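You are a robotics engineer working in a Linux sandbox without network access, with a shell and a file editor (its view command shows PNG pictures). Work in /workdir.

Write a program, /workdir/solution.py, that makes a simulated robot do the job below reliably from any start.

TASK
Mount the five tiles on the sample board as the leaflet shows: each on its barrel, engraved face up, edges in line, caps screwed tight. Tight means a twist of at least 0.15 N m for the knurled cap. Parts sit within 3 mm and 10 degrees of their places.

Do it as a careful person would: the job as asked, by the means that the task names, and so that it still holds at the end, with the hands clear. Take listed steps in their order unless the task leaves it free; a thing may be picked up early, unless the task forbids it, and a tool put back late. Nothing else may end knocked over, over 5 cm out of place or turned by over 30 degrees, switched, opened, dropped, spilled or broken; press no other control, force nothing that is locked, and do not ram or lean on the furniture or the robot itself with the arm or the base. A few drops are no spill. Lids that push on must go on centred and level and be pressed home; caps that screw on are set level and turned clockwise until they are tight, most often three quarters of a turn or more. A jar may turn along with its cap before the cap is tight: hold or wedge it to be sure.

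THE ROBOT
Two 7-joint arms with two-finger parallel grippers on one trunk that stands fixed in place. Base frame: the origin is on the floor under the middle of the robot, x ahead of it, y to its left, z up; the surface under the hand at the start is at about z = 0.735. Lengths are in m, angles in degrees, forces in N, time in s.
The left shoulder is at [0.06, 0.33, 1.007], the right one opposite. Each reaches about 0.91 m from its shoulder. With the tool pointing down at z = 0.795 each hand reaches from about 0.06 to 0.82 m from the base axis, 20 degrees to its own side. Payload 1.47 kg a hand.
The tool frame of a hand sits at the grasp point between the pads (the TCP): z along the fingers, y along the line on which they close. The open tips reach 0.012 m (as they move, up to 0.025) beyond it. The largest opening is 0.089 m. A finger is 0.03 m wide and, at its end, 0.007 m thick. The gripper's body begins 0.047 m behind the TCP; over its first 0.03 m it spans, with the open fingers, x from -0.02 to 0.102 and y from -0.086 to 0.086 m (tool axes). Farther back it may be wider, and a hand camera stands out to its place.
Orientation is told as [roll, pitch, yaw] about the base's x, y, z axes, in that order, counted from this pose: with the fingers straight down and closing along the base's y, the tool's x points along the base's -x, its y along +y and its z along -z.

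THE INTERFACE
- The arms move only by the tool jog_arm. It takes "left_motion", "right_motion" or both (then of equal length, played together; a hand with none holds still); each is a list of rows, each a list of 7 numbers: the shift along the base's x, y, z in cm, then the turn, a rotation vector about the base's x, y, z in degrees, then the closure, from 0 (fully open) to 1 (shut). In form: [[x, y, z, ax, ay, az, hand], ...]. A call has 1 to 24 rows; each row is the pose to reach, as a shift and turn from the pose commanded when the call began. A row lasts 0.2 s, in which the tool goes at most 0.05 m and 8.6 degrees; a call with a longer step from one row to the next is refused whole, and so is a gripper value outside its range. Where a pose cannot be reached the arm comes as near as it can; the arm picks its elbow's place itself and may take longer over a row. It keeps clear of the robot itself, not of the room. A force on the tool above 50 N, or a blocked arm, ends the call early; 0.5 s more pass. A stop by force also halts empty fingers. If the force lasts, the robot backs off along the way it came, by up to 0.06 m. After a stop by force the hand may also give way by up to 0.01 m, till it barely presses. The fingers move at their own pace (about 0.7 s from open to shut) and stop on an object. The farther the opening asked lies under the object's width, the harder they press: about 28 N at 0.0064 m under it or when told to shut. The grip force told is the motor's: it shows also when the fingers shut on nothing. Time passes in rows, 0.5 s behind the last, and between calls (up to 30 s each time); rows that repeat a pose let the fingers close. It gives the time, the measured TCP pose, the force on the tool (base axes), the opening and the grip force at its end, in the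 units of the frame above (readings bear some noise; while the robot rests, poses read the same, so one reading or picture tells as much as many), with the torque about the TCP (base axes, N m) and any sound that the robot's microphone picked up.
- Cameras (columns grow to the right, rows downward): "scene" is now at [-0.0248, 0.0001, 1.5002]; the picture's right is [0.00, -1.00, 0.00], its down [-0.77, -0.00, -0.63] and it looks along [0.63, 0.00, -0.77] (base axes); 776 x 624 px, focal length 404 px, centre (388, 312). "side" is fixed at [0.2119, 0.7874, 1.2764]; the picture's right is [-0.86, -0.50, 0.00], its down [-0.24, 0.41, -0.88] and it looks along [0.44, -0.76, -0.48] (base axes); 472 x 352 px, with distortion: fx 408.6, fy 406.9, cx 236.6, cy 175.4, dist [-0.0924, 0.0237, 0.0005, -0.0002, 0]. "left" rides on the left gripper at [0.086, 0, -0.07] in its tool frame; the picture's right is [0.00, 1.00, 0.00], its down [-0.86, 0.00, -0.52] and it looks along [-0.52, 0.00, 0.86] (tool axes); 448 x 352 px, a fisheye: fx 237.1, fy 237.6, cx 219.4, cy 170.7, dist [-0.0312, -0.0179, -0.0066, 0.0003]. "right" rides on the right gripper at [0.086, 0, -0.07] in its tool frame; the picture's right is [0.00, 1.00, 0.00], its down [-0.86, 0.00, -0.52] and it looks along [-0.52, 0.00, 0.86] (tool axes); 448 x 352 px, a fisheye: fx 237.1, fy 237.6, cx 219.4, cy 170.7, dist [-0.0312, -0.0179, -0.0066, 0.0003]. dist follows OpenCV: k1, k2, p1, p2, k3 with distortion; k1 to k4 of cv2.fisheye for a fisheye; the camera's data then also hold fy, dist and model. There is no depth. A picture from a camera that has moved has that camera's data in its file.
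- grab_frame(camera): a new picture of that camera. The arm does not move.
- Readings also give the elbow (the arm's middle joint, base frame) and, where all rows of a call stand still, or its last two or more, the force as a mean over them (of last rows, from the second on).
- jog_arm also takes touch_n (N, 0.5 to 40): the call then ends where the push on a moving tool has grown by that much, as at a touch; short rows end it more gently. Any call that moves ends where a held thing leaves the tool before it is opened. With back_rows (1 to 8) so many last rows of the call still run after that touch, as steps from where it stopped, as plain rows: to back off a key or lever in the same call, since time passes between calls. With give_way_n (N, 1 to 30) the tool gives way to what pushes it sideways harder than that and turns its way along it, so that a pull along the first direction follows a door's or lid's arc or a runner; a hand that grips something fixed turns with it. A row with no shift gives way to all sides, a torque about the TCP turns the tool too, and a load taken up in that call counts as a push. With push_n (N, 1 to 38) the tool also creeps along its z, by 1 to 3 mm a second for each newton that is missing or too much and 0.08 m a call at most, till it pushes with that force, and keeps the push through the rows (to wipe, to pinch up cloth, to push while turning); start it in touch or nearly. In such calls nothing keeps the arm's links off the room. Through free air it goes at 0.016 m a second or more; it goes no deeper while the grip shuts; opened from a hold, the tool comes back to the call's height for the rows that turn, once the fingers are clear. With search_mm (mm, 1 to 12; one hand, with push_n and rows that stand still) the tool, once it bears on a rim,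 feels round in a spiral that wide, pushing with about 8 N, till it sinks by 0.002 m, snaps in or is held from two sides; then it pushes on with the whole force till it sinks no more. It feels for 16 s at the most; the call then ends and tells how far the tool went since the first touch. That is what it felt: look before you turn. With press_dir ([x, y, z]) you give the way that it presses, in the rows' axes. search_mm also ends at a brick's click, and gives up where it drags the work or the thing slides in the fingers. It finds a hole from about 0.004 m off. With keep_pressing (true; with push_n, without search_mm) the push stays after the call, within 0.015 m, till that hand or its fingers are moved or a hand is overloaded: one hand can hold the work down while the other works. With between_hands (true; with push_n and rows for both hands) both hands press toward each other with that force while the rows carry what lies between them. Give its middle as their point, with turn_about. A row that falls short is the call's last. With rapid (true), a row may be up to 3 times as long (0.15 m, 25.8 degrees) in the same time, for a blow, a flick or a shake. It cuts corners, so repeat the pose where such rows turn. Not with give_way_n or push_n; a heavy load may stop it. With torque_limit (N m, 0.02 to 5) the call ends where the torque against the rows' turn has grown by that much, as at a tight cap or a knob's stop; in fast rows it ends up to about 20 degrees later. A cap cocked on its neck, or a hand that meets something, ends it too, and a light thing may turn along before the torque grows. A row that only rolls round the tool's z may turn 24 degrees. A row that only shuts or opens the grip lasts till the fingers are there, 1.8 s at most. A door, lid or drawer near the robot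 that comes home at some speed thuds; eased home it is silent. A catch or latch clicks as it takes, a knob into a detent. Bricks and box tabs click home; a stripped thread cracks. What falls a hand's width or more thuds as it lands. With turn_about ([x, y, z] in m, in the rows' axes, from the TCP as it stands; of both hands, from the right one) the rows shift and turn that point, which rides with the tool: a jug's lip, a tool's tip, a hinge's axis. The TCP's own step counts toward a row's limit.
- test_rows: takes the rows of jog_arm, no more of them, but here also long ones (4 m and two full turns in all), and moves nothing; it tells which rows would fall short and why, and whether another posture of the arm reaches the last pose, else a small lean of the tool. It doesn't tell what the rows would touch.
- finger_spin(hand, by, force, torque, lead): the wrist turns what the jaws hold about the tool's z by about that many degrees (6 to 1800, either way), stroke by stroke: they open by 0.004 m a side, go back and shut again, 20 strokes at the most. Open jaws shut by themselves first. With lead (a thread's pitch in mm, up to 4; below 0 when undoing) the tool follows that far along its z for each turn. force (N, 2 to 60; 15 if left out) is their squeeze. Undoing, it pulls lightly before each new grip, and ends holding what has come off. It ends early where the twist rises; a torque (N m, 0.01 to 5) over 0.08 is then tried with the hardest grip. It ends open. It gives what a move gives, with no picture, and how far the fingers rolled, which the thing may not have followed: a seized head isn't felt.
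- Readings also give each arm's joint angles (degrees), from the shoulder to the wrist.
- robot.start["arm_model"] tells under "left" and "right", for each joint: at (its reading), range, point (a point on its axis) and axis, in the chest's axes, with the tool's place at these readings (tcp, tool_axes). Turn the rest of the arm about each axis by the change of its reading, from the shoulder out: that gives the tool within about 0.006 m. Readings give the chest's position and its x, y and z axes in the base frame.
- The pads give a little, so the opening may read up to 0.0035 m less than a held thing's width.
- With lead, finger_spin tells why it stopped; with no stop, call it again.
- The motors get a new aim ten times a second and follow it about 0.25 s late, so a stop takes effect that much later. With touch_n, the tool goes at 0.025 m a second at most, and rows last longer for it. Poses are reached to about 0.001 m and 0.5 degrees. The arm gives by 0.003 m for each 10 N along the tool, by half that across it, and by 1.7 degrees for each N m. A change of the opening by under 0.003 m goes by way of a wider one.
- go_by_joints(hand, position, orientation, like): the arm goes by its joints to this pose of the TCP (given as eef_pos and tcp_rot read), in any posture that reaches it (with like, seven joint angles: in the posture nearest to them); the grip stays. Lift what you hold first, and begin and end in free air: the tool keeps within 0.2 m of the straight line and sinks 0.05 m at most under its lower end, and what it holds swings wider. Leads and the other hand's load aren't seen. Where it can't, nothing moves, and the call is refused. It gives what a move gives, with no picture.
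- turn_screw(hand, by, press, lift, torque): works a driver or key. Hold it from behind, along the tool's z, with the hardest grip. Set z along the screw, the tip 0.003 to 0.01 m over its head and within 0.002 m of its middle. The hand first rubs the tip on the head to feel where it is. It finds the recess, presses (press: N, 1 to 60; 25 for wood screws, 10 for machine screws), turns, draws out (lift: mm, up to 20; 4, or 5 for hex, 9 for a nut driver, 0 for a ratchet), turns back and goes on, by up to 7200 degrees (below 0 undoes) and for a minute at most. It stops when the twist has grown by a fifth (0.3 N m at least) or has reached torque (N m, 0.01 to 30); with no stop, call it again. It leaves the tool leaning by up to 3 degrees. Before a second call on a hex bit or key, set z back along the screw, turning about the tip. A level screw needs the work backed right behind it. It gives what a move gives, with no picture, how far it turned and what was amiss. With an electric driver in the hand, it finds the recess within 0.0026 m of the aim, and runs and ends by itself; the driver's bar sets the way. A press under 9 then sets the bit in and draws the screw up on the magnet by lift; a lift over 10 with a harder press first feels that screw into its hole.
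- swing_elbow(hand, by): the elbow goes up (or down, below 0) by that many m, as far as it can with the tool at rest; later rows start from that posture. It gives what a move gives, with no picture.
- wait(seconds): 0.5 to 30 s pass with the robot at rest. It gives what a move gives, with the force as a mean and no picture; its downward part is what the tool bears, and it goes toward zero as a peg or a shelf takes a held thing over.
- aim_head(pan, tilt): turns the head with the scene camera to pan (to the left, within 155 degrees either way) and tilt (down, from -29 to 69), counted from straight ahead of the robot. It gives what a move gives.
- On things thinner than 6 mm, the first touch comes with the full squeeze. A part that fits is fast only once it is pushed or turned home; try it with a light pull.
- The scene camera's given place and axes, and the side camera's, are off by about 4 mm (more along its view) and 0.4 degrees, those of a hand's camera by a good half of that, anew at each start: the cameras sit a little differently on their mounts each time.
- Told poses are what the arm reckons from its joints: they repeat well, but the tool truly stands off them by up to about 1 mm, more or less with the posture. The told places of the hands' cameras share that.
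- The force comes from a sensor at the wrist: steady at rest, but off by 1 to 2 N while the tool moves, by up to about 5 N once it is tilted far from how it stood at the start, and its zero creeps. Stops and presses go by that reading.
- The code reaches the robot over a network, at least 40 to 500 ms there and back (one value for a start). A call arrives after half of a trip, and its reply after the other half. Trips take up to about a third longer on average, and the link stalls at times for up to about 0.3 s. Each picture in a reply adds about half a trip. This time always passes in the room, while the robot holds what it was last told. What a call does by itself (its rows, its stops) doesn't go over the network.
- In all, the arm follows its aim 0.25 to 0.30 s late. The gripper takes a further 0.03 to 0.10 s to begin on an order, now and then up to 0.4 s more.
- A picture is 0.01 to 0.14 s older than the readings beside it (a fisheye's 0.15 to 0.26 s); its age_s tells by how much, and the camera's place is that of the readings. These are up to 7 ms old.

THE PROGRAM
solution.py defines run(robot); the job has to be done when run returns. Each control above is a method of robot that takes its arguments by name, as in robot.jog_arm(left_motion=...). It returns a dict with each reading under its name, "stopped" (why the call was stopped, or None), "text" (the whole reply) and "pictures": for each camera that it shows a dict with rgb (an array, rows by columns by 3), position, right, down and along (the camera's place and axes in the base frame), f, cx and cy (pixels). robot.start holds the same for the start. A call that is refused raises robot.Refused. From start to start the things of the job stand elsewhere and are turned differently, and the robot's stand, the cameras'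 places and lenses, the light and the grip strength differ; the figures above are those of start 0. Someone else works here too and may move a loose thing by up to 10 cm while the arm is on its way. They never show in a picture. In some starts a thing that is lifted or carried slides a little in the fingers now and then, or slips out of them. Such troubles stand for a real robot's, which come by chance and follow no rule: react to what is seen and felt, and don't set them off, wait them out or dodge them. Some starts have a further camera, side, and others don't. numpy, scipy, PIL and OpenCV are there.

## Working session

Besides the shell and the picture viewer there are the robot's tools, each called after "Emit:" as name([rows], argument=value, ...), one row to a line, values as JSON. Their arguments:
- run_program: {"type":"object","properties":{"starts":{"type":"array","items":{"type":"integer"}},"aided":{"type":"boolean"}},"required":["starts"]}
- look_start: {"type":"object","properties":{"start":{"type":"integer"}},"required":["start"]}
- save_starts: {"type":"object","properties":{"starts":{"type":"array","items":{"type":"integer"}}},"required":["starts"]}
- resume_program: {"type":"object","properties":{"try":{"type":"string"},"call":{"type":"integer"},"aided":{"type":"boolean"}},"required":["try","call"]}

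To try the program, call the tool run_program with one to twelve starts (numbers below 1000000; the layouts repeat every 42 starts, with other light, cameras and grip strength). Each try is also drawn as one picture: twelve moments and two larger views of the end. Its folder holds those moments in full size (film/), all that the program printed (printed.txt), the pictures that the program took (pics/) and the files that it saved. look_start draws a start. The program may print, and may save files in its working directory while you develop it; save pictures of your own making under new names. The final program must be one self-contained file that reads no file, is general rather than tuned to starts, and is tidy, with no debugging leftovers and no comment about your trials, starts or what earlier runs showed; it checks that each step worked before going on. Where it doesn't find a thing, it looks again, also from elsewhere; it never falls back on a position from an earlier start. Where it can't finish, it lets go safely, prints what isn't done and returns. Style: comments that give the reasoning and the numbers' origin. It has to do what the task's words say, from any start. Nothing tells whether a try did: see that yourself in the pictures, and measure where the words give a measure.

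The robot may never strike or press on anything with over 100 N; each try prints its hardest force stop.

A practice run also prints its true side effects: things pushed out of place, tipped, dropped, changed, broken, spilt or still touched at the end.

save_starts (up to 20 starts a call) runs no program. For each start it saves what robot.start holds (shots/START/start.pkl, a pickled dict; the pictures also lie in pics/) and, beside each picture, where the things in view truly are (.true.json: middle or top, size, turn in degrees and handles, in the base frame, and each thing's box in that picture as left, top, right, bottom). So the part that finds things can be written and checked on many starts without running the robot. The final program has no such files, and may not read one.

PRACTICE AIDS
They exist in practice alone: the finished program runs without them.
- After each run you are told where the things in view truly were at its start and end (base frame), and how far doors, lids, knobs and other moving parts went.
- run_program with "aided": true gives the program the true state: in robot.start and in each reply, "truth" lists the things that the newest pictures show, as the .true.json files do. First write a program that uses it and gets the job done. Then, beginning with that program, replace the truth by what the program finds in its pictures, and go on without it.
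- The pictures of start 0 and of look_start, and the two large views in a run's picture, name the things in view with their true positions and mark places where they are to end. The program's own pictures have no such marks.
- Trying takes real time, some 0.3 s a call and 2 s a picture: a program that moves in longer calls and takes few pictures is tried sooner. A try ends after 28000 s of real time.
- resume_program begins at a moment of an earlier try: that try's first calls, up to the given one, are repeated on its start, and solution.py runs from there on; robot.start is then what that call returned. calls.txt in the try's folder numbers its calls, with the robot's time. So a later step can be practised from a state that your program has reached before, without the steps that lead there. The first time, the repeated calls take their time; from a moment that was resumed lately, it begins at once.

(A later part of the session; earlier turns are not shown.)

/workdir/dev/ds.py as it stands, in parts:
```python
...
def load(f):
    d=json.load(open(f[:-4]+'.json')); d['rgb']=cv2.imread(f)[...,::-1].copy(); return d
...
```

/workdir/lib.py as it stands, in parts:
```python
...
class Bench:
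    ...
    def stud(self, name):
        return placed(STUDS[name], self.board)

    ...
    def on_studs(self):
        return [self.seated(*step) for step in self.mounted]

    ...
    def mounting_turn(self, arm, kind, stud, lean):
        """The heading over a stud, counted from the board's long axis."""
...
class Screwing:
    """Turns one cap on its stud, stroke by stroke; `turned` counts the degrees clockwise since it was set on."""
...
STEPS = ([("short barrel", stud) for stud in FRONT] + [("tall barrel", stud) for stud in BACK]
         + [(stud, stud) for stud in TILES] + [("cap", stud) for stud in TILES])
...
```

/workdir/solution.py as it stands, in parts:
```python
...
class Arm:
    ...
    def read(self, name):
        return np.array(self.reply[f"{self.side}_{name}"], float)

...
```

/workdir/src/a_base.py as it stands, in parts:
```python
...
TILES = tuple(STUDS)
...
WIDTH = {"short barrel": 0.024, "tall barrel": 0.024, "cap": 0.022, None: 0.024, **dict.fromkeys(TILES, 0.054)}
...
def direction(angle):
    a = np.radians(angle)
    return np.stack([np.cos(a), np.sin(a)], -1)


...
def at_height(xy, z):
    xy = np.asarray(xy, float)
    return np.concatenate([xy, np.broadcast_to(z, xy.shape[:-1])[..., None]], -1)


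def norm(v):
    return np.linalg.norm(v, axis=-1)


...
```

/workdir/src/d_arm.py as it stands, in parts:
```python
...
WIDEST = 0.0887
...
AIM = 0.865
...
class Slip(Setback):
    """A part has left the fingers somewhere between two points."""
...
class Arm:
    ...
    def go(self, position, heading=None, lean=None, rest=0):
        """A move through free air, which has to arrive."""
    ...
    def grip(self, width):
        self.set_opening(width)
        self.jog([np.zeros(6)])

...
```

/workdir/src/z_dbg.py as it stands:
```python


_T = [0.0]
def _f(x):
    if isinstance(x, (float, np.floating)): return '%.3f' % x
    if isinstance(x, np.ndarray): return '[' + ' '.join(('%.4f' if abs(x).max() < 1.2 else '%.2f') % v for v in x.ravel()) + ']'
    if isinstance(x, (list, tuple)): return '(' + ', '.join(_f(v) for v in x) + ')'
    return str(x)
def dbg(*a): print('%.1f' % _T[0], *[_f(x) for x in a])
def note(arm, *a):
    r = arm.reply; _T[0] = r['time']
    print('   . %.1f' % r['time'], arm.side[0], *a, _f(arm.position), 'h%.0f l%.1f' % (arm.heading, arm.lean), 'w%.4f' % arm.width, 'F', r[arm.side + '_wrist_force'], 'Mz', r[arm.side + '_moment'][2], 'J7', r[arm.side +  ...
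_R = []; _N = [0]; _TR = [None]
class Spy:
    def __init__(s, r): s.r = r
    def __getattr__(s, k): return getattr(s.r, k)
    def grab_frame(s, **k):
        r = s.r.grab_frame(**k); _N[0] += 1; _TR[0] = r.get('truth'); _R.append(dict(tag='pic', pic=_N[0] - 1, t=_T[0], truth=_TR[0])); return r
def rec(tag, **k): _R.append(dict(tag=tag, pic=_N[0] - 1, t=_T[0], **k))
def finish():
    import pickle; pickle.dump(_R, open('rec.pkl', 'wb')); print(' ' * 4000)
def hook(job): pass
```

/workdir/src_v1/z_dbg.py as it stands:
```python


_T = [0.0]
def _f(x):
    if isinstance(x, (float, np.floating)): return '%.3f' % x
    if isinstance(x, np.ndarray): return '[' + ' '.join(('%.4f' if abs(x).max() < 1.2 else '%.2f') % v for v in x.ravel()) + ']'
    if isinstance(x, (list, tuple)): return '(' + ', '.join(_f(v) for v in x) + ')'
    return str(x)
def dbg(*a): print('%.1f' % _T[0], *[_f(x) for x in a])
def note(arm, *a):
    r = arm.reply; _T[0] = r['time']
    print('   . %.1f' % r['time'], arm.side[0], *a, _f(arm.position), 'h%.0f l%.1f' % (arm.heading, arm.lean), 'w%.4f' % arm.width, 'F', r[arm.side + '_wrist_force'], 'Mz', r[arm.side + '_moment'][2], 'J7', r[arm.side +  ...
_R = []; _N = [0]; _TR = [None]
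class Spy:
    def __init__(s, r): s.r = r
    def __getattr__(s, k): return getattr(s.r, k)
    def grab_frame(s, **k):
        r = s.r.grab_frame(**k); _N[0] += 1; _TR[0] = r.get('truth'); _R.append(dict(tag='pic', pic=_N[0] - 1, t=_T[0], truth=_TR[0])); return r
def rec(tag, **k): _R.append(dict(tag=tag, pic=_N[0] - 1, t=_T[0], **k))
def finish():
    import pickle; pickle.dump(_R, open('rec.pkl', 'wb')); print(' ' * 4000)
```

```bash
        self.missed.pop()
        return arm, lean

    def set_right(self, stray):
        """Puts a stray on a free spot of the table, tipping it over if the grip allows that; returns the spot."""
        bench, kind = self.bench, stray.kind
        bench.loose, bench.unclear = ([p for p in parts if norm(p.xy - stray.xy) > 0.02] for parts in (bench.loose, bench.unclear))
        arm, lean = self.grasp(stray)
        axis = stray.axis @ arm.axes
        swing = np.clip(wrap(arm.heading - stray.yaw), -100, 100) if abs(stray.axis[2]) < 0.85 else 0
        tipping = TIPPING[kind in TILES]
        lean = tipping[1] if lean < 0 else lean
        arm.rise()

        def suits(xy):
            heading = arm.bearing(xy) + swing
            tcp = at_height(xy, TABLE) + grip_offset(kind, heading, lean)
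            return (norm(xy - arm.shoulder[:2]) > 0.42 and arm.can_grip(kind, xy, arm.bearing(xy), tipping[0])
                    and arm.can_grip(kind, xy, heading, lean) and bench.clearance(tcp, heading, lean, WIDTH[kind]) > 0.005)

        xy = bench.free_spot(stray, stray.xy, suits)
        heading = arm.bearing(xy) + swing
        self.put_down(arm, xy, heading, lean)
        self.cap_top = tool_axes(heading, lean) @ axis
        return xy

    # ---- mounting

    def set_on(self, arm, stud, lean):
        """Lowers the held part onto its stud."""
        bench, kind = self.bench, arm.held.kind
        tip, seat = tip_height(stud), seat_height(kind, stud)

        def tcp(z):
            return at_height(bench.stud(stud), z) - tool_axes(heading, lean) @ arm.offset

        def underside():
            return (arm.position + arm.axes @ arm.offset)[2]

        for _ in range(3):
            _, turn = self.look_at_stud(arm, kind, stud, lean)
            heading = bench.board[2] + turn
            arm.go(tcp(tip + 0.016), heading, lean)
            arm.glide(tcp(tip + 0.004), heading, lean, step=0.006)
            arm.touch_down(tcp(tip - 0.006), 6, step=0.0015)
            dbg('INSERT', kind, stud, 'sink', (tip - underside()) * 1e3, 'err', (arm.position - tcp(tip))[:2] * 1e3, arm.read('wrist_force'))  #DBG
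            if underside() > tip - (0.0025 if kind == "cap" else 0.004):
                arm.jog([np.zeros(6)] * 3, push_n=5, search_mm=4, press_dir=[0, 0, -1])
                dbg('SEARCH sink', (tip - underside()) * 1e3, 'err', (arm.position - tcp(tip))[:2] * 1e3, 'relative', turned((arm.position - tcp(tip))[:2] * 1e3, -heading))  #DBG
            if kind != "cap" and underside() < tip - 0.003:
                for force in (3, 6):
                    if underside() > seat + 0.0015:
                        arm.touch_down(arm.position + (seat - 0.002 - underside()) * UP, force, step=0.004)
                dbg('SEAT', kind, stud, (underside() - seat) * 1e3)  #DBG
            if underside() < (tip - 0.0025 if kind == "cap" else seat + 0.003):
                bench.mounted.append((kind, stud))
                return
        raise Setback(f"the {kind} does not go onto its stud")

    def seen_seated(self, arm, kind, stud, lean):
        """How clearly a barrel's or tile's outline shows where it should sit, and by how much a tile is turned."""
        view, _ = self.look_at_stud(arm, kind, stud, lean)
        part, prism = self.bench.seated(kind, stud), Prism(kind)
        offsets = np.mgrid[-3:3.1:0.75, -3:3.1:0.75, :1, :1, :1, -30:30:1.5 if kind in TILES else 60].reshape(6, -1).T
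        scores = prism.score([view], np.r_[part.xy, part.top - prism.half, 0, 0, part.yaw] + offsets * (1e-3, 1e-3, 0, 0, 0, 1))
        dbg('SEEN', kind, stud, scores.max(), offsets[scores.argmax()])  #DBG
        return scores.max(), offsets[scores.argmax(), 5] * (kind in TILES)

    def straighten(self, stud, error):
        tile = self.bench.seated(stud, stud)
        tile.yaw += error
        arm, lean = self.grasp(tile)
        arm.held, heading = None, arm.heading - error
        arm.glide(at_height(tile.xy, tile.foot) - tool_axes(heading, lean) @ arm.offset, heading, lean, rest=1)
        arm.let_go()

    def mount(self, kind, stud):
        bench, screwing = self.bench, self.screwings[stud]
        if self.stale:
            self.take_stock()
        if self.slip:
            self.clear_up()
        takers, lean = bench.mounting_leans(self.arms, kind, stud)
        arm = min(takers, key=lambda arm: arm.parked)
        if (kind, stud) not in bench.mounted:
            arm = self.fetch(kind, stud, takers, lean)
            self.set_on(arm, stud, lean)
        if kind == "cap" and not screwing.tight:
            self.approach_cap(arm, stud, lean).tighten()
        if arm.closure == 1:
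            arm.let_go()
        score, error = self.seen_seated(arm, stud if kind == "cap" else kind, stud, lean)
        if kind != "cap" and score < 0.45:
            bench.mounted.remove((kind, stud))
            raise Slip(kind, bench.stud(stud), bench.stud(stud))
        if abs(error) > 5 and score > 0.45:
            if kind == "cap":
                self.approach_cap(arm, stud, lean).loosen()
                arm.let_go()
            self.straighten(stud, error)
            raise Setback(f"the {stud} tile had turned out of line")

    def approach_cap(self, arm, stud, lean):
        screwing = self.screwings[stud]
        if not arm.held:
            arm.set_opening(WIDTH["cap"] + 0.012)
            self.look_at_stud(arm, "cap", stud, lean)
        holding = bool(arm.held)
        screwing.begin(arm, lean)
        if not holding:
            arm.go(np.r_[screwing.grip_place()[:2], TRAVEL])
            if arm.touch_down(screwing.grip_place(), 5):
                raise Setback("the fingers met something beside the cap")
        return screwing

    def recover(self):
        """Leaves both hands empty and above the work."""
        for arm in self.arms:
            if arm.parked:
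                continue
            if not arm.held:
                arm.let_go()
            arm.rise()
            if arm.held:
                kind, lean = arm.held.kind, round(arm.lean)
                xy = self.bench.free_spot(arm.held, arm.position[:2], lambda xy: arm.can_grip(kind, xy, arm.bearing(xy), lean))
                self.put_down(arm, xy, arm.bearing(xy), lean)

    def attempt(self, action, *arguments):
        """Tells whether an action went through; a setback is reported and a slip is kept in mind."""
        try:
            action(*arguments)
        except (Setback, self.robot.Refused) as why:
            dbg('SETBACK', why)  #DBG
            print("Setback:", why)
            self.slip = why if isinstance(why, Slip) else self.slip
            return False
        return True

    def carry_out(self, step):
        for _ in range(10):
            dbg('STEP', step)  #DBG
            if self.attempt(self.mount, *step):
                return True
            if not any(self.attempt(self.recover) for _ in range(4)):
                break
        return False


def run(robot):
    robot = Spy(robot)  #DBG
    job, left = Job(robot), list(STEPS)
    hook(job)  #DBG
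    try:
        while left and job.carry_out(left[0]):
            left.pop(0)
    except Missing as why:
        print("Giving up:", why)
    except Exception:  #DBG
        import traceback; traceback.print_exc(file=__import__('sys').stdout)  #DBG
    for arm in job.arms:
        any(job.attempt(arm.park) for _ in range(3))
    robot.grab_frame(camera="scene")  #DBG
    print("Not done: " + ", ".join(f"{kind} on the {stud} tile's stud" for kind, stud in left) if left else "All done.")
    finish()  #DBG
E
sed -i 's/^import cv2$/import copy\n\nimport cv2/' src/a_base.py
cat >> src/z_dbg.py <<'E'
def hook(job): pass
E
cat > build.sh <<'E'
cd /workdir; cat src/[a-g]_*.py src/z_dbg.py $1 > solution.py; python3 -m py_compile solution.py; cat src/[a-g]_*.py src/z_dbg.py > lib.py; python3 -m pyflakes solution.py 2>/dev/null | head
E
rm -rf .git; sh build.sh; wc -l solution.py; python3 -c "import lib"
```

```text
1489 solution.py
```

```bash
cd /workdir; wc -l src/*; grep -nE '^(class|def) ' solution.py | awk '{print $2}' | cut -d'(' -f1 | sort | uniq -d; python3 - <<'E'
import ast,builtins,sys
src=open('/workdir/solution.py').read(); tree=ast.parse(src)
defined=set(dir(builtins))
for n in ast.walk(tree):
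    if isinstance(n,(ast.FunctionDef,ast.ClassDef)): defined.add(n.name)
    elif isinstance(n,ast.Name) and isinstance(n.ctx,ast.Store): defined.add(n.id)
    elif isinstance(n,ast.arg): defined.add(n.arg)
    elif isinstance(n,ast.alias): defined.add((n.asname or n.name).split('.')[0])
    elif isinstance(n,ast.ExceptHandler) and n.name: defined.add(n.name)
print('undefined',{n.id for n in ast.walk(tree) if isinstance(n,ast.Name) and n.id not in defined})
attrs={n.name for n in ast.walk(tree) if isinstance(n,ast.FunctionDef)}|{n.attr for n in ast.walk(tree) if isinstance(n,ast.Attribute) and isinstance(n.ctx,ast.Store)}
print('attrs',sorted({n.attr for n in ast.walk(tree) if isinstance(n,ast.Attribute) and n.attr not in attrs and isinstance(n.value,ast.Name) and n.value.id in('self','arm','bench','job','part','screwing','view','stray')}))
E
```

```text
  166 src/a_base.py
   69 src/b_fit.py
   45 src/b_prism.py
  211 src/c_see.py
   32 src/c_stray.py
  202 src/d_arm.py
  133 src/e_bench.py
  124 src/f_screw.py
  485 src/g_job.py
   22 src/z_dbg.py
 1489 total
undefined set()
attrs []
```

```bash
cd /workdir; cat > dev/mkhook.py <<'E'
"""usage: mkhook.py start start ...  -> dev/hook.py; in these starts the harness opens the fingers on the way (practice only)"""
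import sys,json,glob
C=[]
for s in sys.argv[1:]:
    f=glob.glob(f'/workdir/shots/{int(s)%42}/pics/*scene.true.json')[0]
    C.append([t for t in json.load(open(f))['things'] if 'board' in t['name']][0]['centre'][:2])
open('/workdir/dev/hook.py','w').write('DROP_BOARDS=%r\n'%C+open('/workdir/dev/hook0.py').read())
E
cat > dev/hook0.py <<'E'
def hook(job):
    robot=job.robot
    b=[t for t in robot.start['truth'] if 'board' in t['name']]
    if not b or not any(norm(np.array(b[0]['centre'][:2])-c)<0.004 for c in DROP_BOARDS): return
    rng=np.random.default_rng(int(abs(robot.start['left_eef_pos'][0])*1e4+robot.start['pictures']['scene']['rgb'][::50,::50].sum()))
    todo=set(map(tuple,[STEPS[rng.integers(3)],STEPS[3+rng.integers(2)],STEPS[5+rng.integers(3)],STEPS[8+rng.integers(2)],STEPS[10],STEPS[11],STEPS[13]]))
    print('DROP MODE',todo)
    def no_screw(self): self.tight=True
    Screwing.tighten=no_screw
    plain=job.set_on
    def set_on(arm,stud,lean):
        kind=arm.held.kind
        if (kind,stud) in todo:
            todo.remove((kind,stud)); xy=job.bench.stud(stud)
            heading=job.bench.board[2]+job.bench.mounting_turn(arm,kind,stud,lean)
            goal=at_height(xy-0.03*direction(heading)*rng.random(),AIM-0.03*rng.random())
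            start=arm.aim; t=min(rng.random()*1.25,1); arm.held=None
            if t<1:
                n=int(max(norm(goal-start)/0.045,3))+1; k=int(t*n)
                arm.reply=robot.jog_arm(**{arm.side+'_motion':[[*(100*(goal-start)*(i+1)/n).tolist(),0,0,0,1.0 if i<k else 1-(WIDTH[kind]+0.02)/WIDEST] for i in range(n)]}); arm.aim=arm.position
            else:
                arm.go(goal,heading,lean); arm.grip(WIDTH[kind]+0.02)
            robot.wait(seconds=2); robot.grab_frame(camera='scene')
            name={'cap':'knurled cap'}.get(kind,kind+' tile' if kind in TILES else kind)
            dbg('DROPPED',kind,'t',t,[(x['centre'],x['tilt']) for x in _TR[0] if x['name']==name and not any(norm(np.array(x['centre'][:2])-p.xy)<0.015 and (p.kind==kind or p.kind is None) for p in job.bench.loose+job.bench.on_studs())])
            raise Slip(kind,start,arm.position)
        plain(arm,stud,lean)
    job.set_on=set_on
E
python3 dev/mkhook.py 128; sh build.sh dev/hook.py
```

```text
(no output)
```

Emit:
run_program(starts=[86,128], aided=true)

```text
start 86: the program ran to its end; ended at 1401 s after 839 calls; force stops 0; side effects: none; picture: runs/021_start86/film.png
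truly, at the start (base frame, m): grey sample board middle [0.647, 0.161, 0.763], turned -85.0 degrees; short barrel middle [0.459, 0.63, 0.742], turned 156.0 degrees; white tile middle [0.478, 0.119, 0.739], turned -9.0 degrees; tall barrel middle [0.68, 0.551, 0.749], turned -18.0 degrees; red tile middle [0.467, 0.281, 0.739], turned -119.0 degrees; short barrel middle [0.413, 0.018, 0.742], turned 65.0 degrees; beige tile middle [0.54, -0.122, 0.739], turned 118.0 degrees; tall barrel middle [0.463, -0.332, 0.749], turned 175.0 degrees; teal tile middle [0.485, 0.402, 0.739], turned -134.0 degrees; short barrel middle [0.511, 0.015, 0.742], turned -179.0 degrees; black tile middle [0.666, -0.237, 0.739], turned 55.0 degrees; knurled cap middle [0.373, 0.217, 0.742], turned -57.0 degrees; knurled cap middle [0.47, 0.484, 0.742], turned -97.0 degrees; knurled cap middle [0.393, 0.115, 0.742], turned 73.0 degrees; knurled cap middle [0.452, -0.225, 0.742], turned -156.0 degrees; knurled cap middle [0.491, -0.389, 0.742], turned 76.0 degrees
truly, at the end (base frame, m): grey sample board middle [0.645, 0.16, 0.763], turned -86.0 degrees; short barrel middle [0.646, 0.036, 0.756], turned 18.0 degrees; white tile middle [0.627, 0.284, 0.767], turned -25.0 degrees; tall barrel middle [0.668, 0.224, 0.763], turned 16.0 degrees; red tile middle [0.627, 0.223, 0.753], turned -101.0 degrees; short barrel middle [0.637, 0.159, 0.756], turned 110.0 degrees; beige tile middle [0.637, 0.159, 0.767], turned 154.0 degrees; tall barrel middle [0.677, 0.1, 0.763], turned -109.0 degrees; teal tile middle [0.57, 0.41, 0.739], turned -111.0 degrees; short barrel middle [0.627, 0.284, 0.756], turned -138.0 degrees; black tile middle [0.645, 0.036, 0.767], turned 94.0 degrees; knurled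 cap middle [0.373, 0.217, 0.742], turned -57.0 degrees; knurled cap middle [0.47, 0.484, 0.742], turned -97.0 degrees; knurled cap middle [0.393, 0.115, 0.742], turned 73.0 degrees; knurled cap middle [0.452, -0.225, 0.742], turned -156.0 degrees; knurled cap middle [0.491, -0.389, 0.742], turned 76.0 degrees

start 128: the program ran to its end; ended at 1058 s after 721 calls; force stops 0; side effects: none; picture: runs/021_start128/film.png
truly, at the start (base frame, m): grey sample board middle [0.647, 0.161, 0.763], turned -85.0 degrees; short barrel middle [0.459, 0.63, 0.742], turned 156.0 degrees; white tile middle [0.478, 0.119, 0.739], turned -9.0 degrees; tall barrel middle [0.68, 0.551, 0.749], turned -18.0 degrees; red tile middle [0.467, 0.281, 0.739], turned -119.0 degrees; short barrel middle [0.413, 0.018, 0.742], turned 65.0 degrees; beige tile middle [0.54, -0.122, 0.739], turned 118.0 degrees; tall barrel middle [0.463, -0.332, 0.749], turned 175.0 degrees; teal tile middle [0.485, 0.402, 0.739], turned -134.0 degrees; short barrel middle [0.511, 0.015, 0.742], turned -179.0 degrees; black tile middle [0.666, -0.237, 0.739], turned 55.0 degrees; knurled cap middle [0.373, 0.217, 0.742], turned -57.0 degrees; knurled cap middle [0.47, 0.484, 0.742], turned -97.0 degrees; knurled cap middle [0.393, 0.115, 0.742], turned 73.0 degrees; knurled cap middle [0.452, -0.225, 0.742], turned -156.0 degrees; knurled cap middle [0.491, -0.389, 0.742], turned 76.0 degrees
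truly, at the end (base frame, m): grey sample board middle [0.645, 0.16, 0.763], turned -86.0 degrees; short barrel middle [0.646, 0.036, 0.756], turned 123.0 degrees; white tile middle [0.627, 0.283, 0.767], turned -26.0 degrees; tall barrel middle [0.667, 0.224, 0.763], turned -34.0 degrees; red tile middle [0.667, 0.224, 0.781], turned -146.0 degrees; short barrel middle [0.636, 0.159, 0.756], turned 110.0 degrees; beige tile middle [0.636, 0.16, 0.769], turned 92.0 degrees; tall barrel middle [0.677, 0.101, 0.763], turned -54.0 degrees; teal tile middle [0.633, 0.107, 0.763], turned -129.0 degrees; short barrel middle [0.627, 0.284, 0.756], turned -164.0 degrees; black tile middle [0.645, 0.036, 0.767], turned 94.0 degrees; knurled cap middle [0.373, 0.217, 0.742], turned -57.0 degrees; knurled cap middle [0.47, 0.484, 0.742], turned -97.0 degrees; knurled cap middle [0.393, 0.115, 0.742], turned 73.0 degrees; knurled cap middle [0.452, -0.225, 0.742], turned -156.0 degrees; knurled cap middle [0.491, -0.389, 0.742], turned 76.0 degrees
```

```bash
cd /workdir; for s in 86 128; do echo == $s; grep -v '^   \.' runs/021_start$s/printed.txt | grep -E 'DROP|SETBACK|GRASP|stray|touch above|put down|Giving|Not done|Trace|Error|EXAMINE|SEARCH' | cut -c1-190 | head -48; done
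```

```text
== 86
DROP MODE {('tall barrel', 'red'), ('cap', 'white'), ('cap', 'beige'), ('short barrel', 'black'), ('white', 'white'), ('red', 'red'), ('cap', 'red')}
152.6 DROPPED short barrel t 0.285 (((0.496, 0.486, 0.747), 90))
152.6 SETBACK the short barrel has slipped out of the fingers
167.8 EXAMINE short barrel [0.5429 0.3319] 3
167.8   stray short barrel score 0.436 [0.5805 0.2371 0.7580] [362.56 90.00 -3.61]
167.8 GRASP left short barrel [0.5805 0.2371] 0.748 [0.9990 0.0447 0.0000] swing 12.681 lean -10 width 0.024 gap 0.012
176.9 SETBACK the fingers did not close on the short barrel
187.3 EXAMINE short barrel [0.5429 0.3319] 3
187.3   stray short barrel score 0.428 [0.5805 0.2372 0.7574] [361.74 90.00 -6.14]
187.3 GRASP left short barrel [0.5805 0.2372] 0.747 [0.9995 0.0303 -0.0000] swing 11.839 lean 0 width 0.024 gap 0.024
196.6 SETBACK the fingers did not close on the short barrel
205.4 EXAMINE short barrel [0.5429 0.3319] 3
205.4   stray short barrel score 0.425 [0.4860 0.2740 0.7473] [334.44 90.00 8.57]
205.4 GRASP left short barrel [0.4860 0.2740] 0.737 [0.9021 -0.4315 0.0000] swing -18.078 lean -10 width 0.024 gap 0.002
215.3 SETBACK the fingers did not close on the short barrel
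224.1 EXAMINE short barrel [0.5429 0.3319] 3
224.1   stray short barrel score 0.427 [0.5802 0.2377 0.7579] [362.99 90.00 -5.96]
224.1 GRASP left short barrel [0.5802 0.2377] 0.748 [0.9986 0.0522 0.0000] swing -76.942 lean 0 width 0.014 gap 0.024
235.0 SETBACK the fingers did not close on the short barrel
245.2 EXAMINE short barrel [0.5429 0.3319] 3
245.2   stray short barrel score 0.424 [0.5805 0.2371 0.7568] [362.38 90.00 -19.50]
245.2 GRASP left short barrel [0.5805 0.2371] 0.747 [0.9991 0.0416 0.0000] swing -77.494 lean 0 width 0.014 gap -0.000
256.2 SETBACK the fingers did not close on the short barrel
266.4 EXAMINE short barrel [0.5429 0.3319] 3
266.4   stray short barrel score 0.405 [0.4855 0.2764 0.7469] [153.62 90.00 5.31]
274.6 EXAMINE short barrel [0.6362 0.2849] 3
274.6   stray short barrel score 0.250 [0.7461 0.2495 0.7974] [82.42 0.00 -47.11]
282.1 EXAMINE short barrel [0.6469 0.1604] 3
282.1   stray short barrel score 0.277 [0.7205 0.0891 0.7999] [178.89 90.00 13.48]
292.6 EXAMINE short barrel [0.4596 0.6299] 3
292.6   stray short barrel score 0.250 [0.5440 0.7104 0.8044] [53.08 0.00 98.74]
302.7 EXAMINE short barrel [0.6577 0.0359] 3
302.7   stray short barrel score 0.250 [0.7499 -0.0542 0.7788] [271.21 90.00 -18.98]
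333.7 EXAMINE short barrel [0.6362 0.2849] 3
333.7   stray short barrel score 0.266 [0.7205 0.1769 0.7622] [-1.42 90.00 7.10]
342.1 EXAMINE short barrel [0.6469 0.1604] 3
342.1   stray short barrel score 0.273 [0.7187 0.0977 0.8073] [174.09 90.00 52.65]
351.2 EXAMINE short barrel [0.6577 0.0359] 3
351.2   stray short barrel score 0.276 [0.5963 0.0733 0.7578] [180.61 90.00 44.60]
361.6 EXAMINE short barrel [0.4300 0.1500] 3
361.6   stray short barrel score 0.296 [0.4652 0.1364 0.7445] [143.50 90.00 39.76]
370.6 EXAMINE short barrel [0.4300 0.3000] 3
370.6   stray short barrel score 0.394 [0.4471 0.2823 0.7439] [38.72 90.00 67.36]
386.3 EXAMINE short barrel [0.4300 0.0000] 3
386.3   stray short barrel score 0.250 [0.5216 0.0741 0.8000] [100.36 90.00 3.92]
399.9 EXAMINE short barrel [0.4300 0.4500] 3
399.9   stray short barrel score 0.556 [0.4958 0.4864 0.7463] [-9.21 90.00 97.53]
399.9 GRASP left short barrel [0.4958 0.4864] 0.736 [0.9871 -0.1601 0.0000] swing -28.951 lean -10 width 0.024 gap 0.009
== 128
DROP MODE {('short barrel', 'white'), ('cap', 'red'), ('cap', 'white'), ('teal', 'teal'), ('tall barrel', 'teal'), ('cap', 'beige'), ('beige', 'beige')}
70.7 DROPPED short barrel t 0.937 (((0.601, 0.242, 0.756), 0))
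70.7 SETBACK the short barrel has slipped out of the fingers
82.9 EXAMINE short barrel [0.6465 0.1603] 3
82.9   stray short barrel score 0.597 [0.6002 0.2413 0.7576] [74.41 0.00 27.76]
82.9 GRASP left short barrel [0.6002 0.2413] 0.750 [0.0000 0.0000 1.0000] swing 9.330 lean 0 width 0.024 gap 0.009
97.4 put down short barrel [0.6000 0.3950] lean 0 above 2.579
104.0 EXAMINE short barrel [0.6000 0.3950] 3
104.0   stray short barrel score 0.320 [0.5082 0.4107 0.7441] [182.47 90.00 62.33]
126.2 SEARCH sink 28.900 err [-0.2686 0.4297] relative [-0.2319 0.4506]
192.2 SEARCH sink 29.300 err [-0.19 2.00] relative [-0.03 2.01]
225.5 SEARCH sink 43.001 err [-1.37 -0.99] relative [-1.45 -0.87]
254.5 put down tall barrel [0.5250 -0.0250] lean 0 above 1.987
272.4 DROPPED tall barrel t 0.151 (((0.580, -0.039, 0.749), 0))
272.4 SETBACK the tall barrel has slipped out of the fingers
282.4 EXAMINE tall barrel [0.6570 0.0355] 3
282.4   stray tall barrel score 0.253 [0.5825 -0.0419 0.7453] [190.90 90.00 8.35]
295.7 EXAMINE tall barrel [0.5243 -0.0249] 3
295.7   stray tall barrel score 0.403 [0.5260 -0.1162 0.7440] [234.73 90.00 34.52]
308.9 EXAMINE tall barrel [0.6463 0.1601] 3
308.9   stray tall barrel score 0.271 [0.7288 0.0892 0.7963] [173.93 90.00 56.30]
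316.6 EXAMINE tall barrel [0.6357 0.2846] 3
316.6   stray tall barrel score 0.254 [0.6954 0.2219 0.7539] [94.85 90.00 35.05]
355.7 SEARCH sink 43.293 err [-2.20 0.30] relative [-2.17 0.48]
393.2 DROPPED beige t 0.285 (((0.557, -0.073, 0.739), 0))
393.2 SETBACK the beige has slipped out of the fingers
404.3 EXAMINE beige [0.6541 0.0347] 3
404.3   stray beige score 0.731 [0.5591 -0.0713 0.7456] [349.61 0.00 74.48]
404.3 GRASP left beige [0.5591 -0.0713] 0.741 [-0.0000 0.0000 1.0000] swing -17.111 lean 0 width 0.054 gap 0.018
413.5 SETBACK the fingers did not close on the beige
422.8 EXAMINE beige [0.6541 0.0347] 3
422.8   stray beige score 0.875 [0.5621 -0.0716 0.7400] [285.00 0.00 19.17]
422.8 GRASP left beige [0.5621 -0.0716] 0.735 [0.0000 0.0000 1.0000] swing 42.818 lean 0 width 0.054 gap 0.017
439.6 put down beige [0.5100 -0.0700] lean 0 above 1.964
453.4 EXAMINE beige [0.5100 -0.0700] 3
453.4   stray beige score 0.341 [0.5170 -0.0775 0.7413] [222.20 0.00 40.03]
556.5 DROPPED teal t 1 (((0.633, 0.107, 0.763), 157))
556.5 SETBACK the teal has slipped out of the fingers
565.8 EXAMINE teal [0.6353 0.2845] 3
565.8   stray teal score 0.314 [0.5950 0.3010 0.7500] [77.67 0.00 20.36]
572.6 EXAMINE teal [0.6447 0.1598] 3
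572.6   stray teal score 0.621 [0.6323 0.1067 0.7634] [-100.68 24.15 154.28]
572.6 GRASP right teal [0.6323 0.1067] 0.753 [-0.0758 -0.4020 0.9125] swing 74.154 lean 9 width 0.054 gap -0.000
588.8   touch above 18.283
588.8 SETBACK the fingers met something beside the teal
604.1 EXAMINE teal [0.6353 0.2845] 3
604.1   stray teal score 0.312 [0.5949 0.3034 0.7500] [73.65 0.00 25.87]
611.0 EXAMINE teal [0.6447 0.1598] 3
```

```bash
cd /workdir; for s in 86 128; do echo == $s; grep -v '^   \.' runs/021_start$s/printed.txt | grep -E 'DROP|SETBACK|GRASP|stray.*score 0.[4-9]|touch above|put down|Giving|Not done|Trace|Error' | cut -c1-150 | awk -v s=$s '($1>399 && s==86) || ($1>611 && s==128) || /^[A-Z]/' | head -44; done; ls -la --time-style=full-iso runs/021_start86/ | head; ls -l --time-style=full-iso runs/021_start86/pics | sed -n '2p;$p'; grep -c SEARCH runs/021_*/printed.txt; grep -c INSERT runs/021_*/printed.txt
```

```text
== 86
DROP MODE {('tall barrel', 'red'), ('cap', 'white'), ('cap', 'beige'), ('short barrel', 'black'), ('white', 'white'), ('red', 'red'), ('cap', 'red')}
399.9   stray short barrel score 0.556 [0.4958 0.4864 0.7463] [-9.21 90.00 97.53]
399.9 GRASP left short barrel [0.4958 0.4864] 0.736 [0.9871 -0.1601 0.0000] swing -28.951 lean -10 width 0.024 gap 0.009
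420.8 put down short barrel [0.5400 0.5150] lean 70 above 1.480
483.4 DROPPED tall barrel t 0.996 (((0.644, 0.253, 0.763), 0))
483.4 SETBACK the tall barrel has slipped out of the fingers
505.1   stray tall barrel score 0.706 [0.6439 0.2524 0.7642] [187.73 0.00 15.25]
505.1 GRASP left tall barrel [0.6439 0.2524] 0.754 [0.0000 0.0000 1.0000] swing -32.430 lean 0 width 0.024 gap 0.007
522.1 put down tall barrel [0.6450 0.3950] lean 0 above 6.977
584.7 put down tall barrel [0.5250 -0.0250] lean 0 above 2.187
635.6 DROPPED white t 1 (((0.602, 0.318, 0.753), 0))
635.6 SETBACK the white has slipped out of the fingers
670.5   stray white score 0.776 [0.6014 0.3174 0.7546] [19.97 0.00 81.52]
670.5 GRASP left white [0.6014 0.3174] 0.750 [0.0000 0.0000 1.0000] swing -17.174 lean 0 width 0.054 gap 0.010
687.8 put down white [0.6000 0.4100] lean 0 above 3.064
805.7 DROPPED red t 0.818 (((0.628, 0.225, 0.764), 25))
805.7 SETBACK the red has slipped out of the fingers
818.7   stray red score 0.684 [0.6275 0.2241 0.7638] [290.10 23.27 -28.51]
818.7 GRASP left red [0.6275 0.2241] 0.754 [0.1358 -0.3711 0.9186] swing -29.923 lean 0 width 0.054 gap -0.000
827.1   touch above 9.920
827.1 SETBACK the fingers met something beside the red
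835.8   stray red score 0.742 [0.6275 0.2220 0.7552] [273.94 0.00 45.47]
835.8 GRASP left red [0.6275 0.2220] 0.750 [0.0000 0.0000 1.0000] swing -89.805 lean 0 width 0.054 gap -0.006
844.9   touch above 37.042
844.9 SETBACK the fingers met something beside the red
855.2   stray red score 0.733 [0.6272 0.2220 0.7549] [290.69 0.00 28.57]
855.2 GRASP left red [0.6272 0.2220] 0.750 [0.0000 0.0000 1.0000] swing 90.038 lean 0 width 0.054 gap -0.006
864.0   touch above 36.853
864.0 SETBACK the fingers met something beside the red
873.8   stray red score 0.735 [0.6274 0.2221 0.7552] [279.64 0.00 39.61]
873.8 GRASP left red [0.6274 0.2221] 0.750 [0.0000 0.0000 1.0000] swing 30.015 lean 0 width 0.054 gap -0.009
881.8   touch above 14.688
881.8 SETBACK the fingers met something beside the red
899.4   stray red score 0.431 [0.4846 0.3943 0.7502] [233.49 0.00 -7.92]
899.4 GRASP left red [0.4846 0.3943] 0.745 [0.0000 0.0000 1.0000] swing -23.046 lean 0 width 0.054 gap 0.047
909.0 SETBACK the fingers did not close on the red
917.6   stray red score 0.567 [0.5652 0.3941 0.7414] [363.46 -0.39 -17.09]
917.6 GRASP left red [0.5652 0.3941] 0.736 [-0.0068 -0.0004 1.0000] swing -20.872 lean 0 width 0.054 gap 0.021
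935.7 put down red [0.5700 0.4100] lean 0 above 3.951
Giving up: no red is to be found
Not done: red on the red tile's stud, teal on the teal tile's stud, cap on the white tile's stud, cap on the beige tile's stud, cap on the black tile'
== 128
DROP MODE {('short barrel', 'white'), ('cap', 'red'), ('cap', 'white'), ('teal', 'teal'), ('tall barrel', 'teal'), ('cap', 'beige'), ('beige', 'beige'
618.5   touch above 19.588
618.5 SETBACK the fingers met something beside the teal
633.5   stray teal score 0.625 [0.6323 0.1066 0.7624] [256.78 22.68 -23.51]
633.5 GRASP left teal [0.6323 0.1066] 0.752 [-0.0882 -0.3753 0.9227] swing 72.856 lean 0 width 0.054 gap -0.005
641.4   touch above 19.626
641.4 SETBACK the fingers met something beside the teal
656.7   stray teal score 0.620 [0.6323 0.1064 0.7627] [260.54 23.50 -86.75]
656.7 GRASP left teal [0.6323 0.1064] 0.753 [-0.0655 -0.3933 0.9171] swing -105.134 lean 0 width 0.054 gap -0.006
665.7   touch above 19.249
665.7 SETBACK the fingers met something beside the teal
Giving up: no teal is to be found
Not done: teal on the teal tile's stud, cap on the white tile's stud, cap on the beige tile's stud, cap on the black tile's stud, cap on the red tile'
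total 2104
drwxr-xr-x  4 agent agent    4096 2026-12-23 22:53:40.395758665 +0000 .
drwxr-xr-x 64 agent agent    4096 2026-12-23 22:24:13.823684154 +0000 ..
-rw-r--r--  1 agent agent   17869 1970-01-01 00:00:00.000000000 +0000 calls.txt
drwxr-xr-x  2 agent agent    4096 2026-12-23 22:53:40.327758662 +0000 film
-rw-r--r--  1 agent agent 1220169 1970-01-01 00:00:00.000000000 +0000 film.png
drwxr-xr-x  2 agent agent   20480 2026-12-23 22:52:58.809935094 +0000 pics
-rw-r--r--  1 agent agent   94537 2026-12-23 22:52:58.827756912 +0000 printed.txt
-rw-r--r--  1 agent agent  694310 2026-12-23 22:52:58.827756912 +0000 rec.pkl
-rw-r--r--  1 agent agent   75497 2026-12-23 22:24:12.954080267 +0000 solution.py
-rw-r--r-- 1 agent agent    274 1970-01-01 00:00:00.000000000 +0000 000_left.json
-rw-r--r-- 1 agent agent 568308 1970-01-01 00:00:00.000000000 +0000 899_scene.png
runs/021_start128/printed.txt:4
runs/021_start86/printed.txt:1
runs/021_start128/printed.txt:9
runs/021_start86/printed.txt:8
```

```bash
cd /workdir; ls; wc -l src/*.py; cat build.sh; cat src/a_base.py
```

```text
__pycache__
build.sh
dev
leaf.py
lib.py
mont.py
pics
runs
shots
solution.py
src
src_v1
start0
summ.py
v
  166 src/a_base.py
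   69 src/b_fit.py
   45 src/b_prism.py
  211 src/c_see.py
   32 src/c_stray.py
  202 src/d_arm.py
  133 src/e_bench.py
  124 src/f_screw.py
  485 src/g_job.py
   22 src/z_dbg.py
 1489 total
cd /workdir; cat src/[a-g]_*.py src/z_dbg.py $1 > solution.py; python3 -m py_compile solution.py; cat src/[a-g]_*.py src/z_dbg.py > lib.py; python3 -m pyflakes solution.py 2>/dev/null | head
import copy

import cv2
import numpy as np
from scipy import ndimage as ndi
from scipy.optimize import least_squares
from scipy.spatial.transform import Rotation

TABLE = 0.735
BOARD_TOP = TABLE + 0.014
BOARD_HALF = np.array([0.170, 0.068])
STUDS = {"white": (-0.1247, -0.009), "beige": (0.0, -0.009), "black": (0.1247, -0.009),
         "red": (-0.06235, 0.027), "teal": (0.06235, 0.027)}
TILES = tuple(STUDS)
HEIGHT = {"short barrel": 0.014, "tall barrel": 0.028, "cap": 0.014, None: 0.028, **dict.fromkeys(TILES, 0.008)}
WIDTH = {"short barrel": 0.024, "tall barrel": 0.024, "cap": 0.022, None: 0.024, **dict.fromkeys(TILES, 0.054)}
UP = np.array([0.0, 0.0, 1.0])


def wrap(angle, period=360.0):
    return (angle + period / 2) % period - period / 2


def direction(angle):
    a = np.radians(angle)
    return np.stack([np.cos(a), np.sin(a)], -1)


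def azimuth(vector):
    return np.degrees(np.arctan2(vector[1], vector[0]))


def turned(points, angle):
    c, s = direction(angle)
    return np.asarray(points, float) @ np.array([[c, s], [-s, c]])


def placed(points, pose):
    """Points of a thing's own frame in the base frame; pose is x, y, yaw."""
    return turned(points, pose[2]) + np.asarray(pose[:2])


def at_height(xy, z):
    xy = np.asarray(xy, float)
    return np.concatenate([xy, np.broadcast_to(z, xy.shape[:-1])[..., None]], -1)


def norm(v):
    return np.linalg.norm(v, axis=-1)


def polygon_outline(sides, step):
    """Points and outward normals along sides given as (normal angle, distance, half length)."""
    points, normals = [], []
    for angle, distance, half in sides:
        for t in np.linspace(-half, half, int(2 * half / step) + 1):
            points.append(turned([distance, t], angle))
            normals.append(direction(angle))
    return np.array(points), np.array(normals)


def circle_outline(radius):
    normals = direction(np.arange(0, 360, 7.5))
    return radius * normals, normals


BOARD_OUTLINE = polygon_outline([(0, 0.170, 0.054), (180, 0.170, 0.054),
                                 (90, 0.068, 0.156), (270, 0.068, 0.156)], 0.004)
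TILE_OUTLINE = polygon_outline([(a, 0.027, 0.013) for a in range(30, 360, 60)], 0.002)


class View:
    def __init__(self, picture, fix=np.zeros(6)):
        self.rgb = np.asarray(picture["rgb"], np.float32)
        u, _, vt = np.linalg.svd(np.column_stack([picture[k] for k in ("right", "down", "along")]))
        self.told_axes, self.told_place = u @ vt, np.array(picture["position"], float)
        self.focal = np.array([picture["f"], picture.get("fy", picture["f"])])
        self.centre = np.array([picture["cx"], picture["cy"]])
        self.fisheye = picture["dist"] if picture.get("model") == "fisheye" else None
        self.usable = np.zeros(self.rgb.shape[:2], np.float32)
        self.usable[3:-3, 3:-3] = 1
        if self.fisheye is not None:
            rows, columns = np.indices(self.usable.shape)
            self.usable[(rows > 295) | (np.hypot(columns - self.centre[0], rows - self.centre[1]) > 220)] = 0
        self.crests = {}
        self.correct(fix)

    def correct(self, fix):
        self.place = self.told_place + self.told_axes @ fix[:3]
        self.axes = self.told_axes @ Rotation.from_rotvec(fix[3:]).as_matrix()

    def project(self, points):
        q = (np.asarray(points) - self.place) @ self.axes
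        if self.fisheye is None:
            return q[..., :2] / np.maximum(q[..., 2:], 1e-3) * self.focal + self.centre
        r = norm(q[..., :2]) + 1e-12
        t = np.minimum(np.arctan2(r, q[..., 2]), 1.4)
        bent = t * np.polyval([*self.fisheye[::-1], 1], t * t)
        return q[..., :2] * (bent / r)[..., None] * self.focal + self.centre

    def sample(self, points):
        return self.pixels(self.project(points))

    def pixels(self, uv):
        flat = uv.astype(np.float32).reshape(-1, uv.shape[-2], 2)
        rgb, usable = (cv2.remap(image, flat[..., 0], flat[..., 1], cv2.INTER_LINEAR)
                       for image in (self.rgb, self.usable))
        return rgb.reshape(*uv.shape[:-1], 3), usable.reshape(uv.shape[:-1]) > 0.99

    def hide(self, points):
        hull = cv2.convexHull(np.round(self.project(points)).astype(np.int32))
        cv2.fillConvexPoly(self.usable, hull, 0)
        self.crests.clear()

    def edges(self, blur):
        """The picture's edge field, thinned to the crests of the edges, with the usable mask as third layer."""
        if blur not in self.crests:
            (cos, sin), power = edge_field(self.rgb, self.usable > 0, blur)
            crest = np.sqrt(power / (ndi.maximum_filter(power, 5) + 1e-9))
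            self.crests[blur] = np.dstack([cos * crest, sin * crest, self.usable]).astype(np.float32)
        return self.crests[blur]


def shades(rgb):
    """Brightness, warmth (red over blue) and greenness, as logarithms."""
    r, g, b = np.moveaxis(np.log(rgb + 8), -1, 0)
    return np.stack([(r + g + b) / 3, r - b, g - (r + b) / 2], -1)


def edge_field(rgb, usable, blur):
    """Edge strength from 0 to 1, split by the cosine and sine of twice the edge normal's angle."""
    smooth = cv2.GaussianBlur(shades(rgb) * np.float32([0.7, 1, 1]), (0, 0), blur)
    gy, gx = np.gradient(smooth, axis=(0, 1))
    power = (gx * gx + gy * gy).sum(-1)
    inner = ndi.binary_erosion(usable, iterations=3)
    floor = 8 * np.median(power[inner]) + 1e-4 if inner.any() else 1
    return [(e.sum(-1) * inner / (power + floor)).astype(np.float32) for e in (gx * gx - gy * gy, 2 * gx * gy)], power


class Plan:
    def __init__(self, view, centre, half, step, z, blur=1.0):
        self.step = step
        n = np.round(np.broadcast_to(half, 2) / step).astype(int)
        self.xy = np.stack(np.meshgrid(*[centre[i] + step * np.arange(-n[i], n[i] + 1) for i in (0, 1)]), -1)
        self.rgb, self.usable = view.sample(at_height(self.xy, z))
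        self.edges, _ = edge_field(self.rgb, self.usable, blur)

    def match(self, outline, yaws=(0,)):
        best = np.full(self.usable.shape, -1, np.float32)
        best_yaw = np.zeros(self.usable.shape)
        n = int(norm(outline[0]).max() / self.step) + 2
        for yaw in yaws:
            points, normals = turned(outline[0], yaw), turned(outline[1], yaw)
            column, row = (np.round(points / self.step).astype(int) + n).T
            score = 0
            for edges, weight in zip(self.edges, (normals[:, 0] ** 2 - normals[:, 1] ** 2, 2 * normals.prod(1))):
                kernel = np.zeros((2 * n + 1, 2 * n + 1), np.float32)
                np.add.at(kernel, (row, column), weight / len(points))
                score = score + cv2.filter2D(edges, -1, kernel, borderType=cv2.BORDER_CONSTANT)
            best_yaw[score > best] = yaw
            best = np.maximum(best, score)
        return best, best_yaw

    def peaks(self, score, least, apart):
        top = (score >= least) & (score == ndi.maximum_filter(score, 2 * int(apart / self.step) + 1))
        return sorted(zip(*np.nonzero(top)), key=lambda i: -score[i])
```

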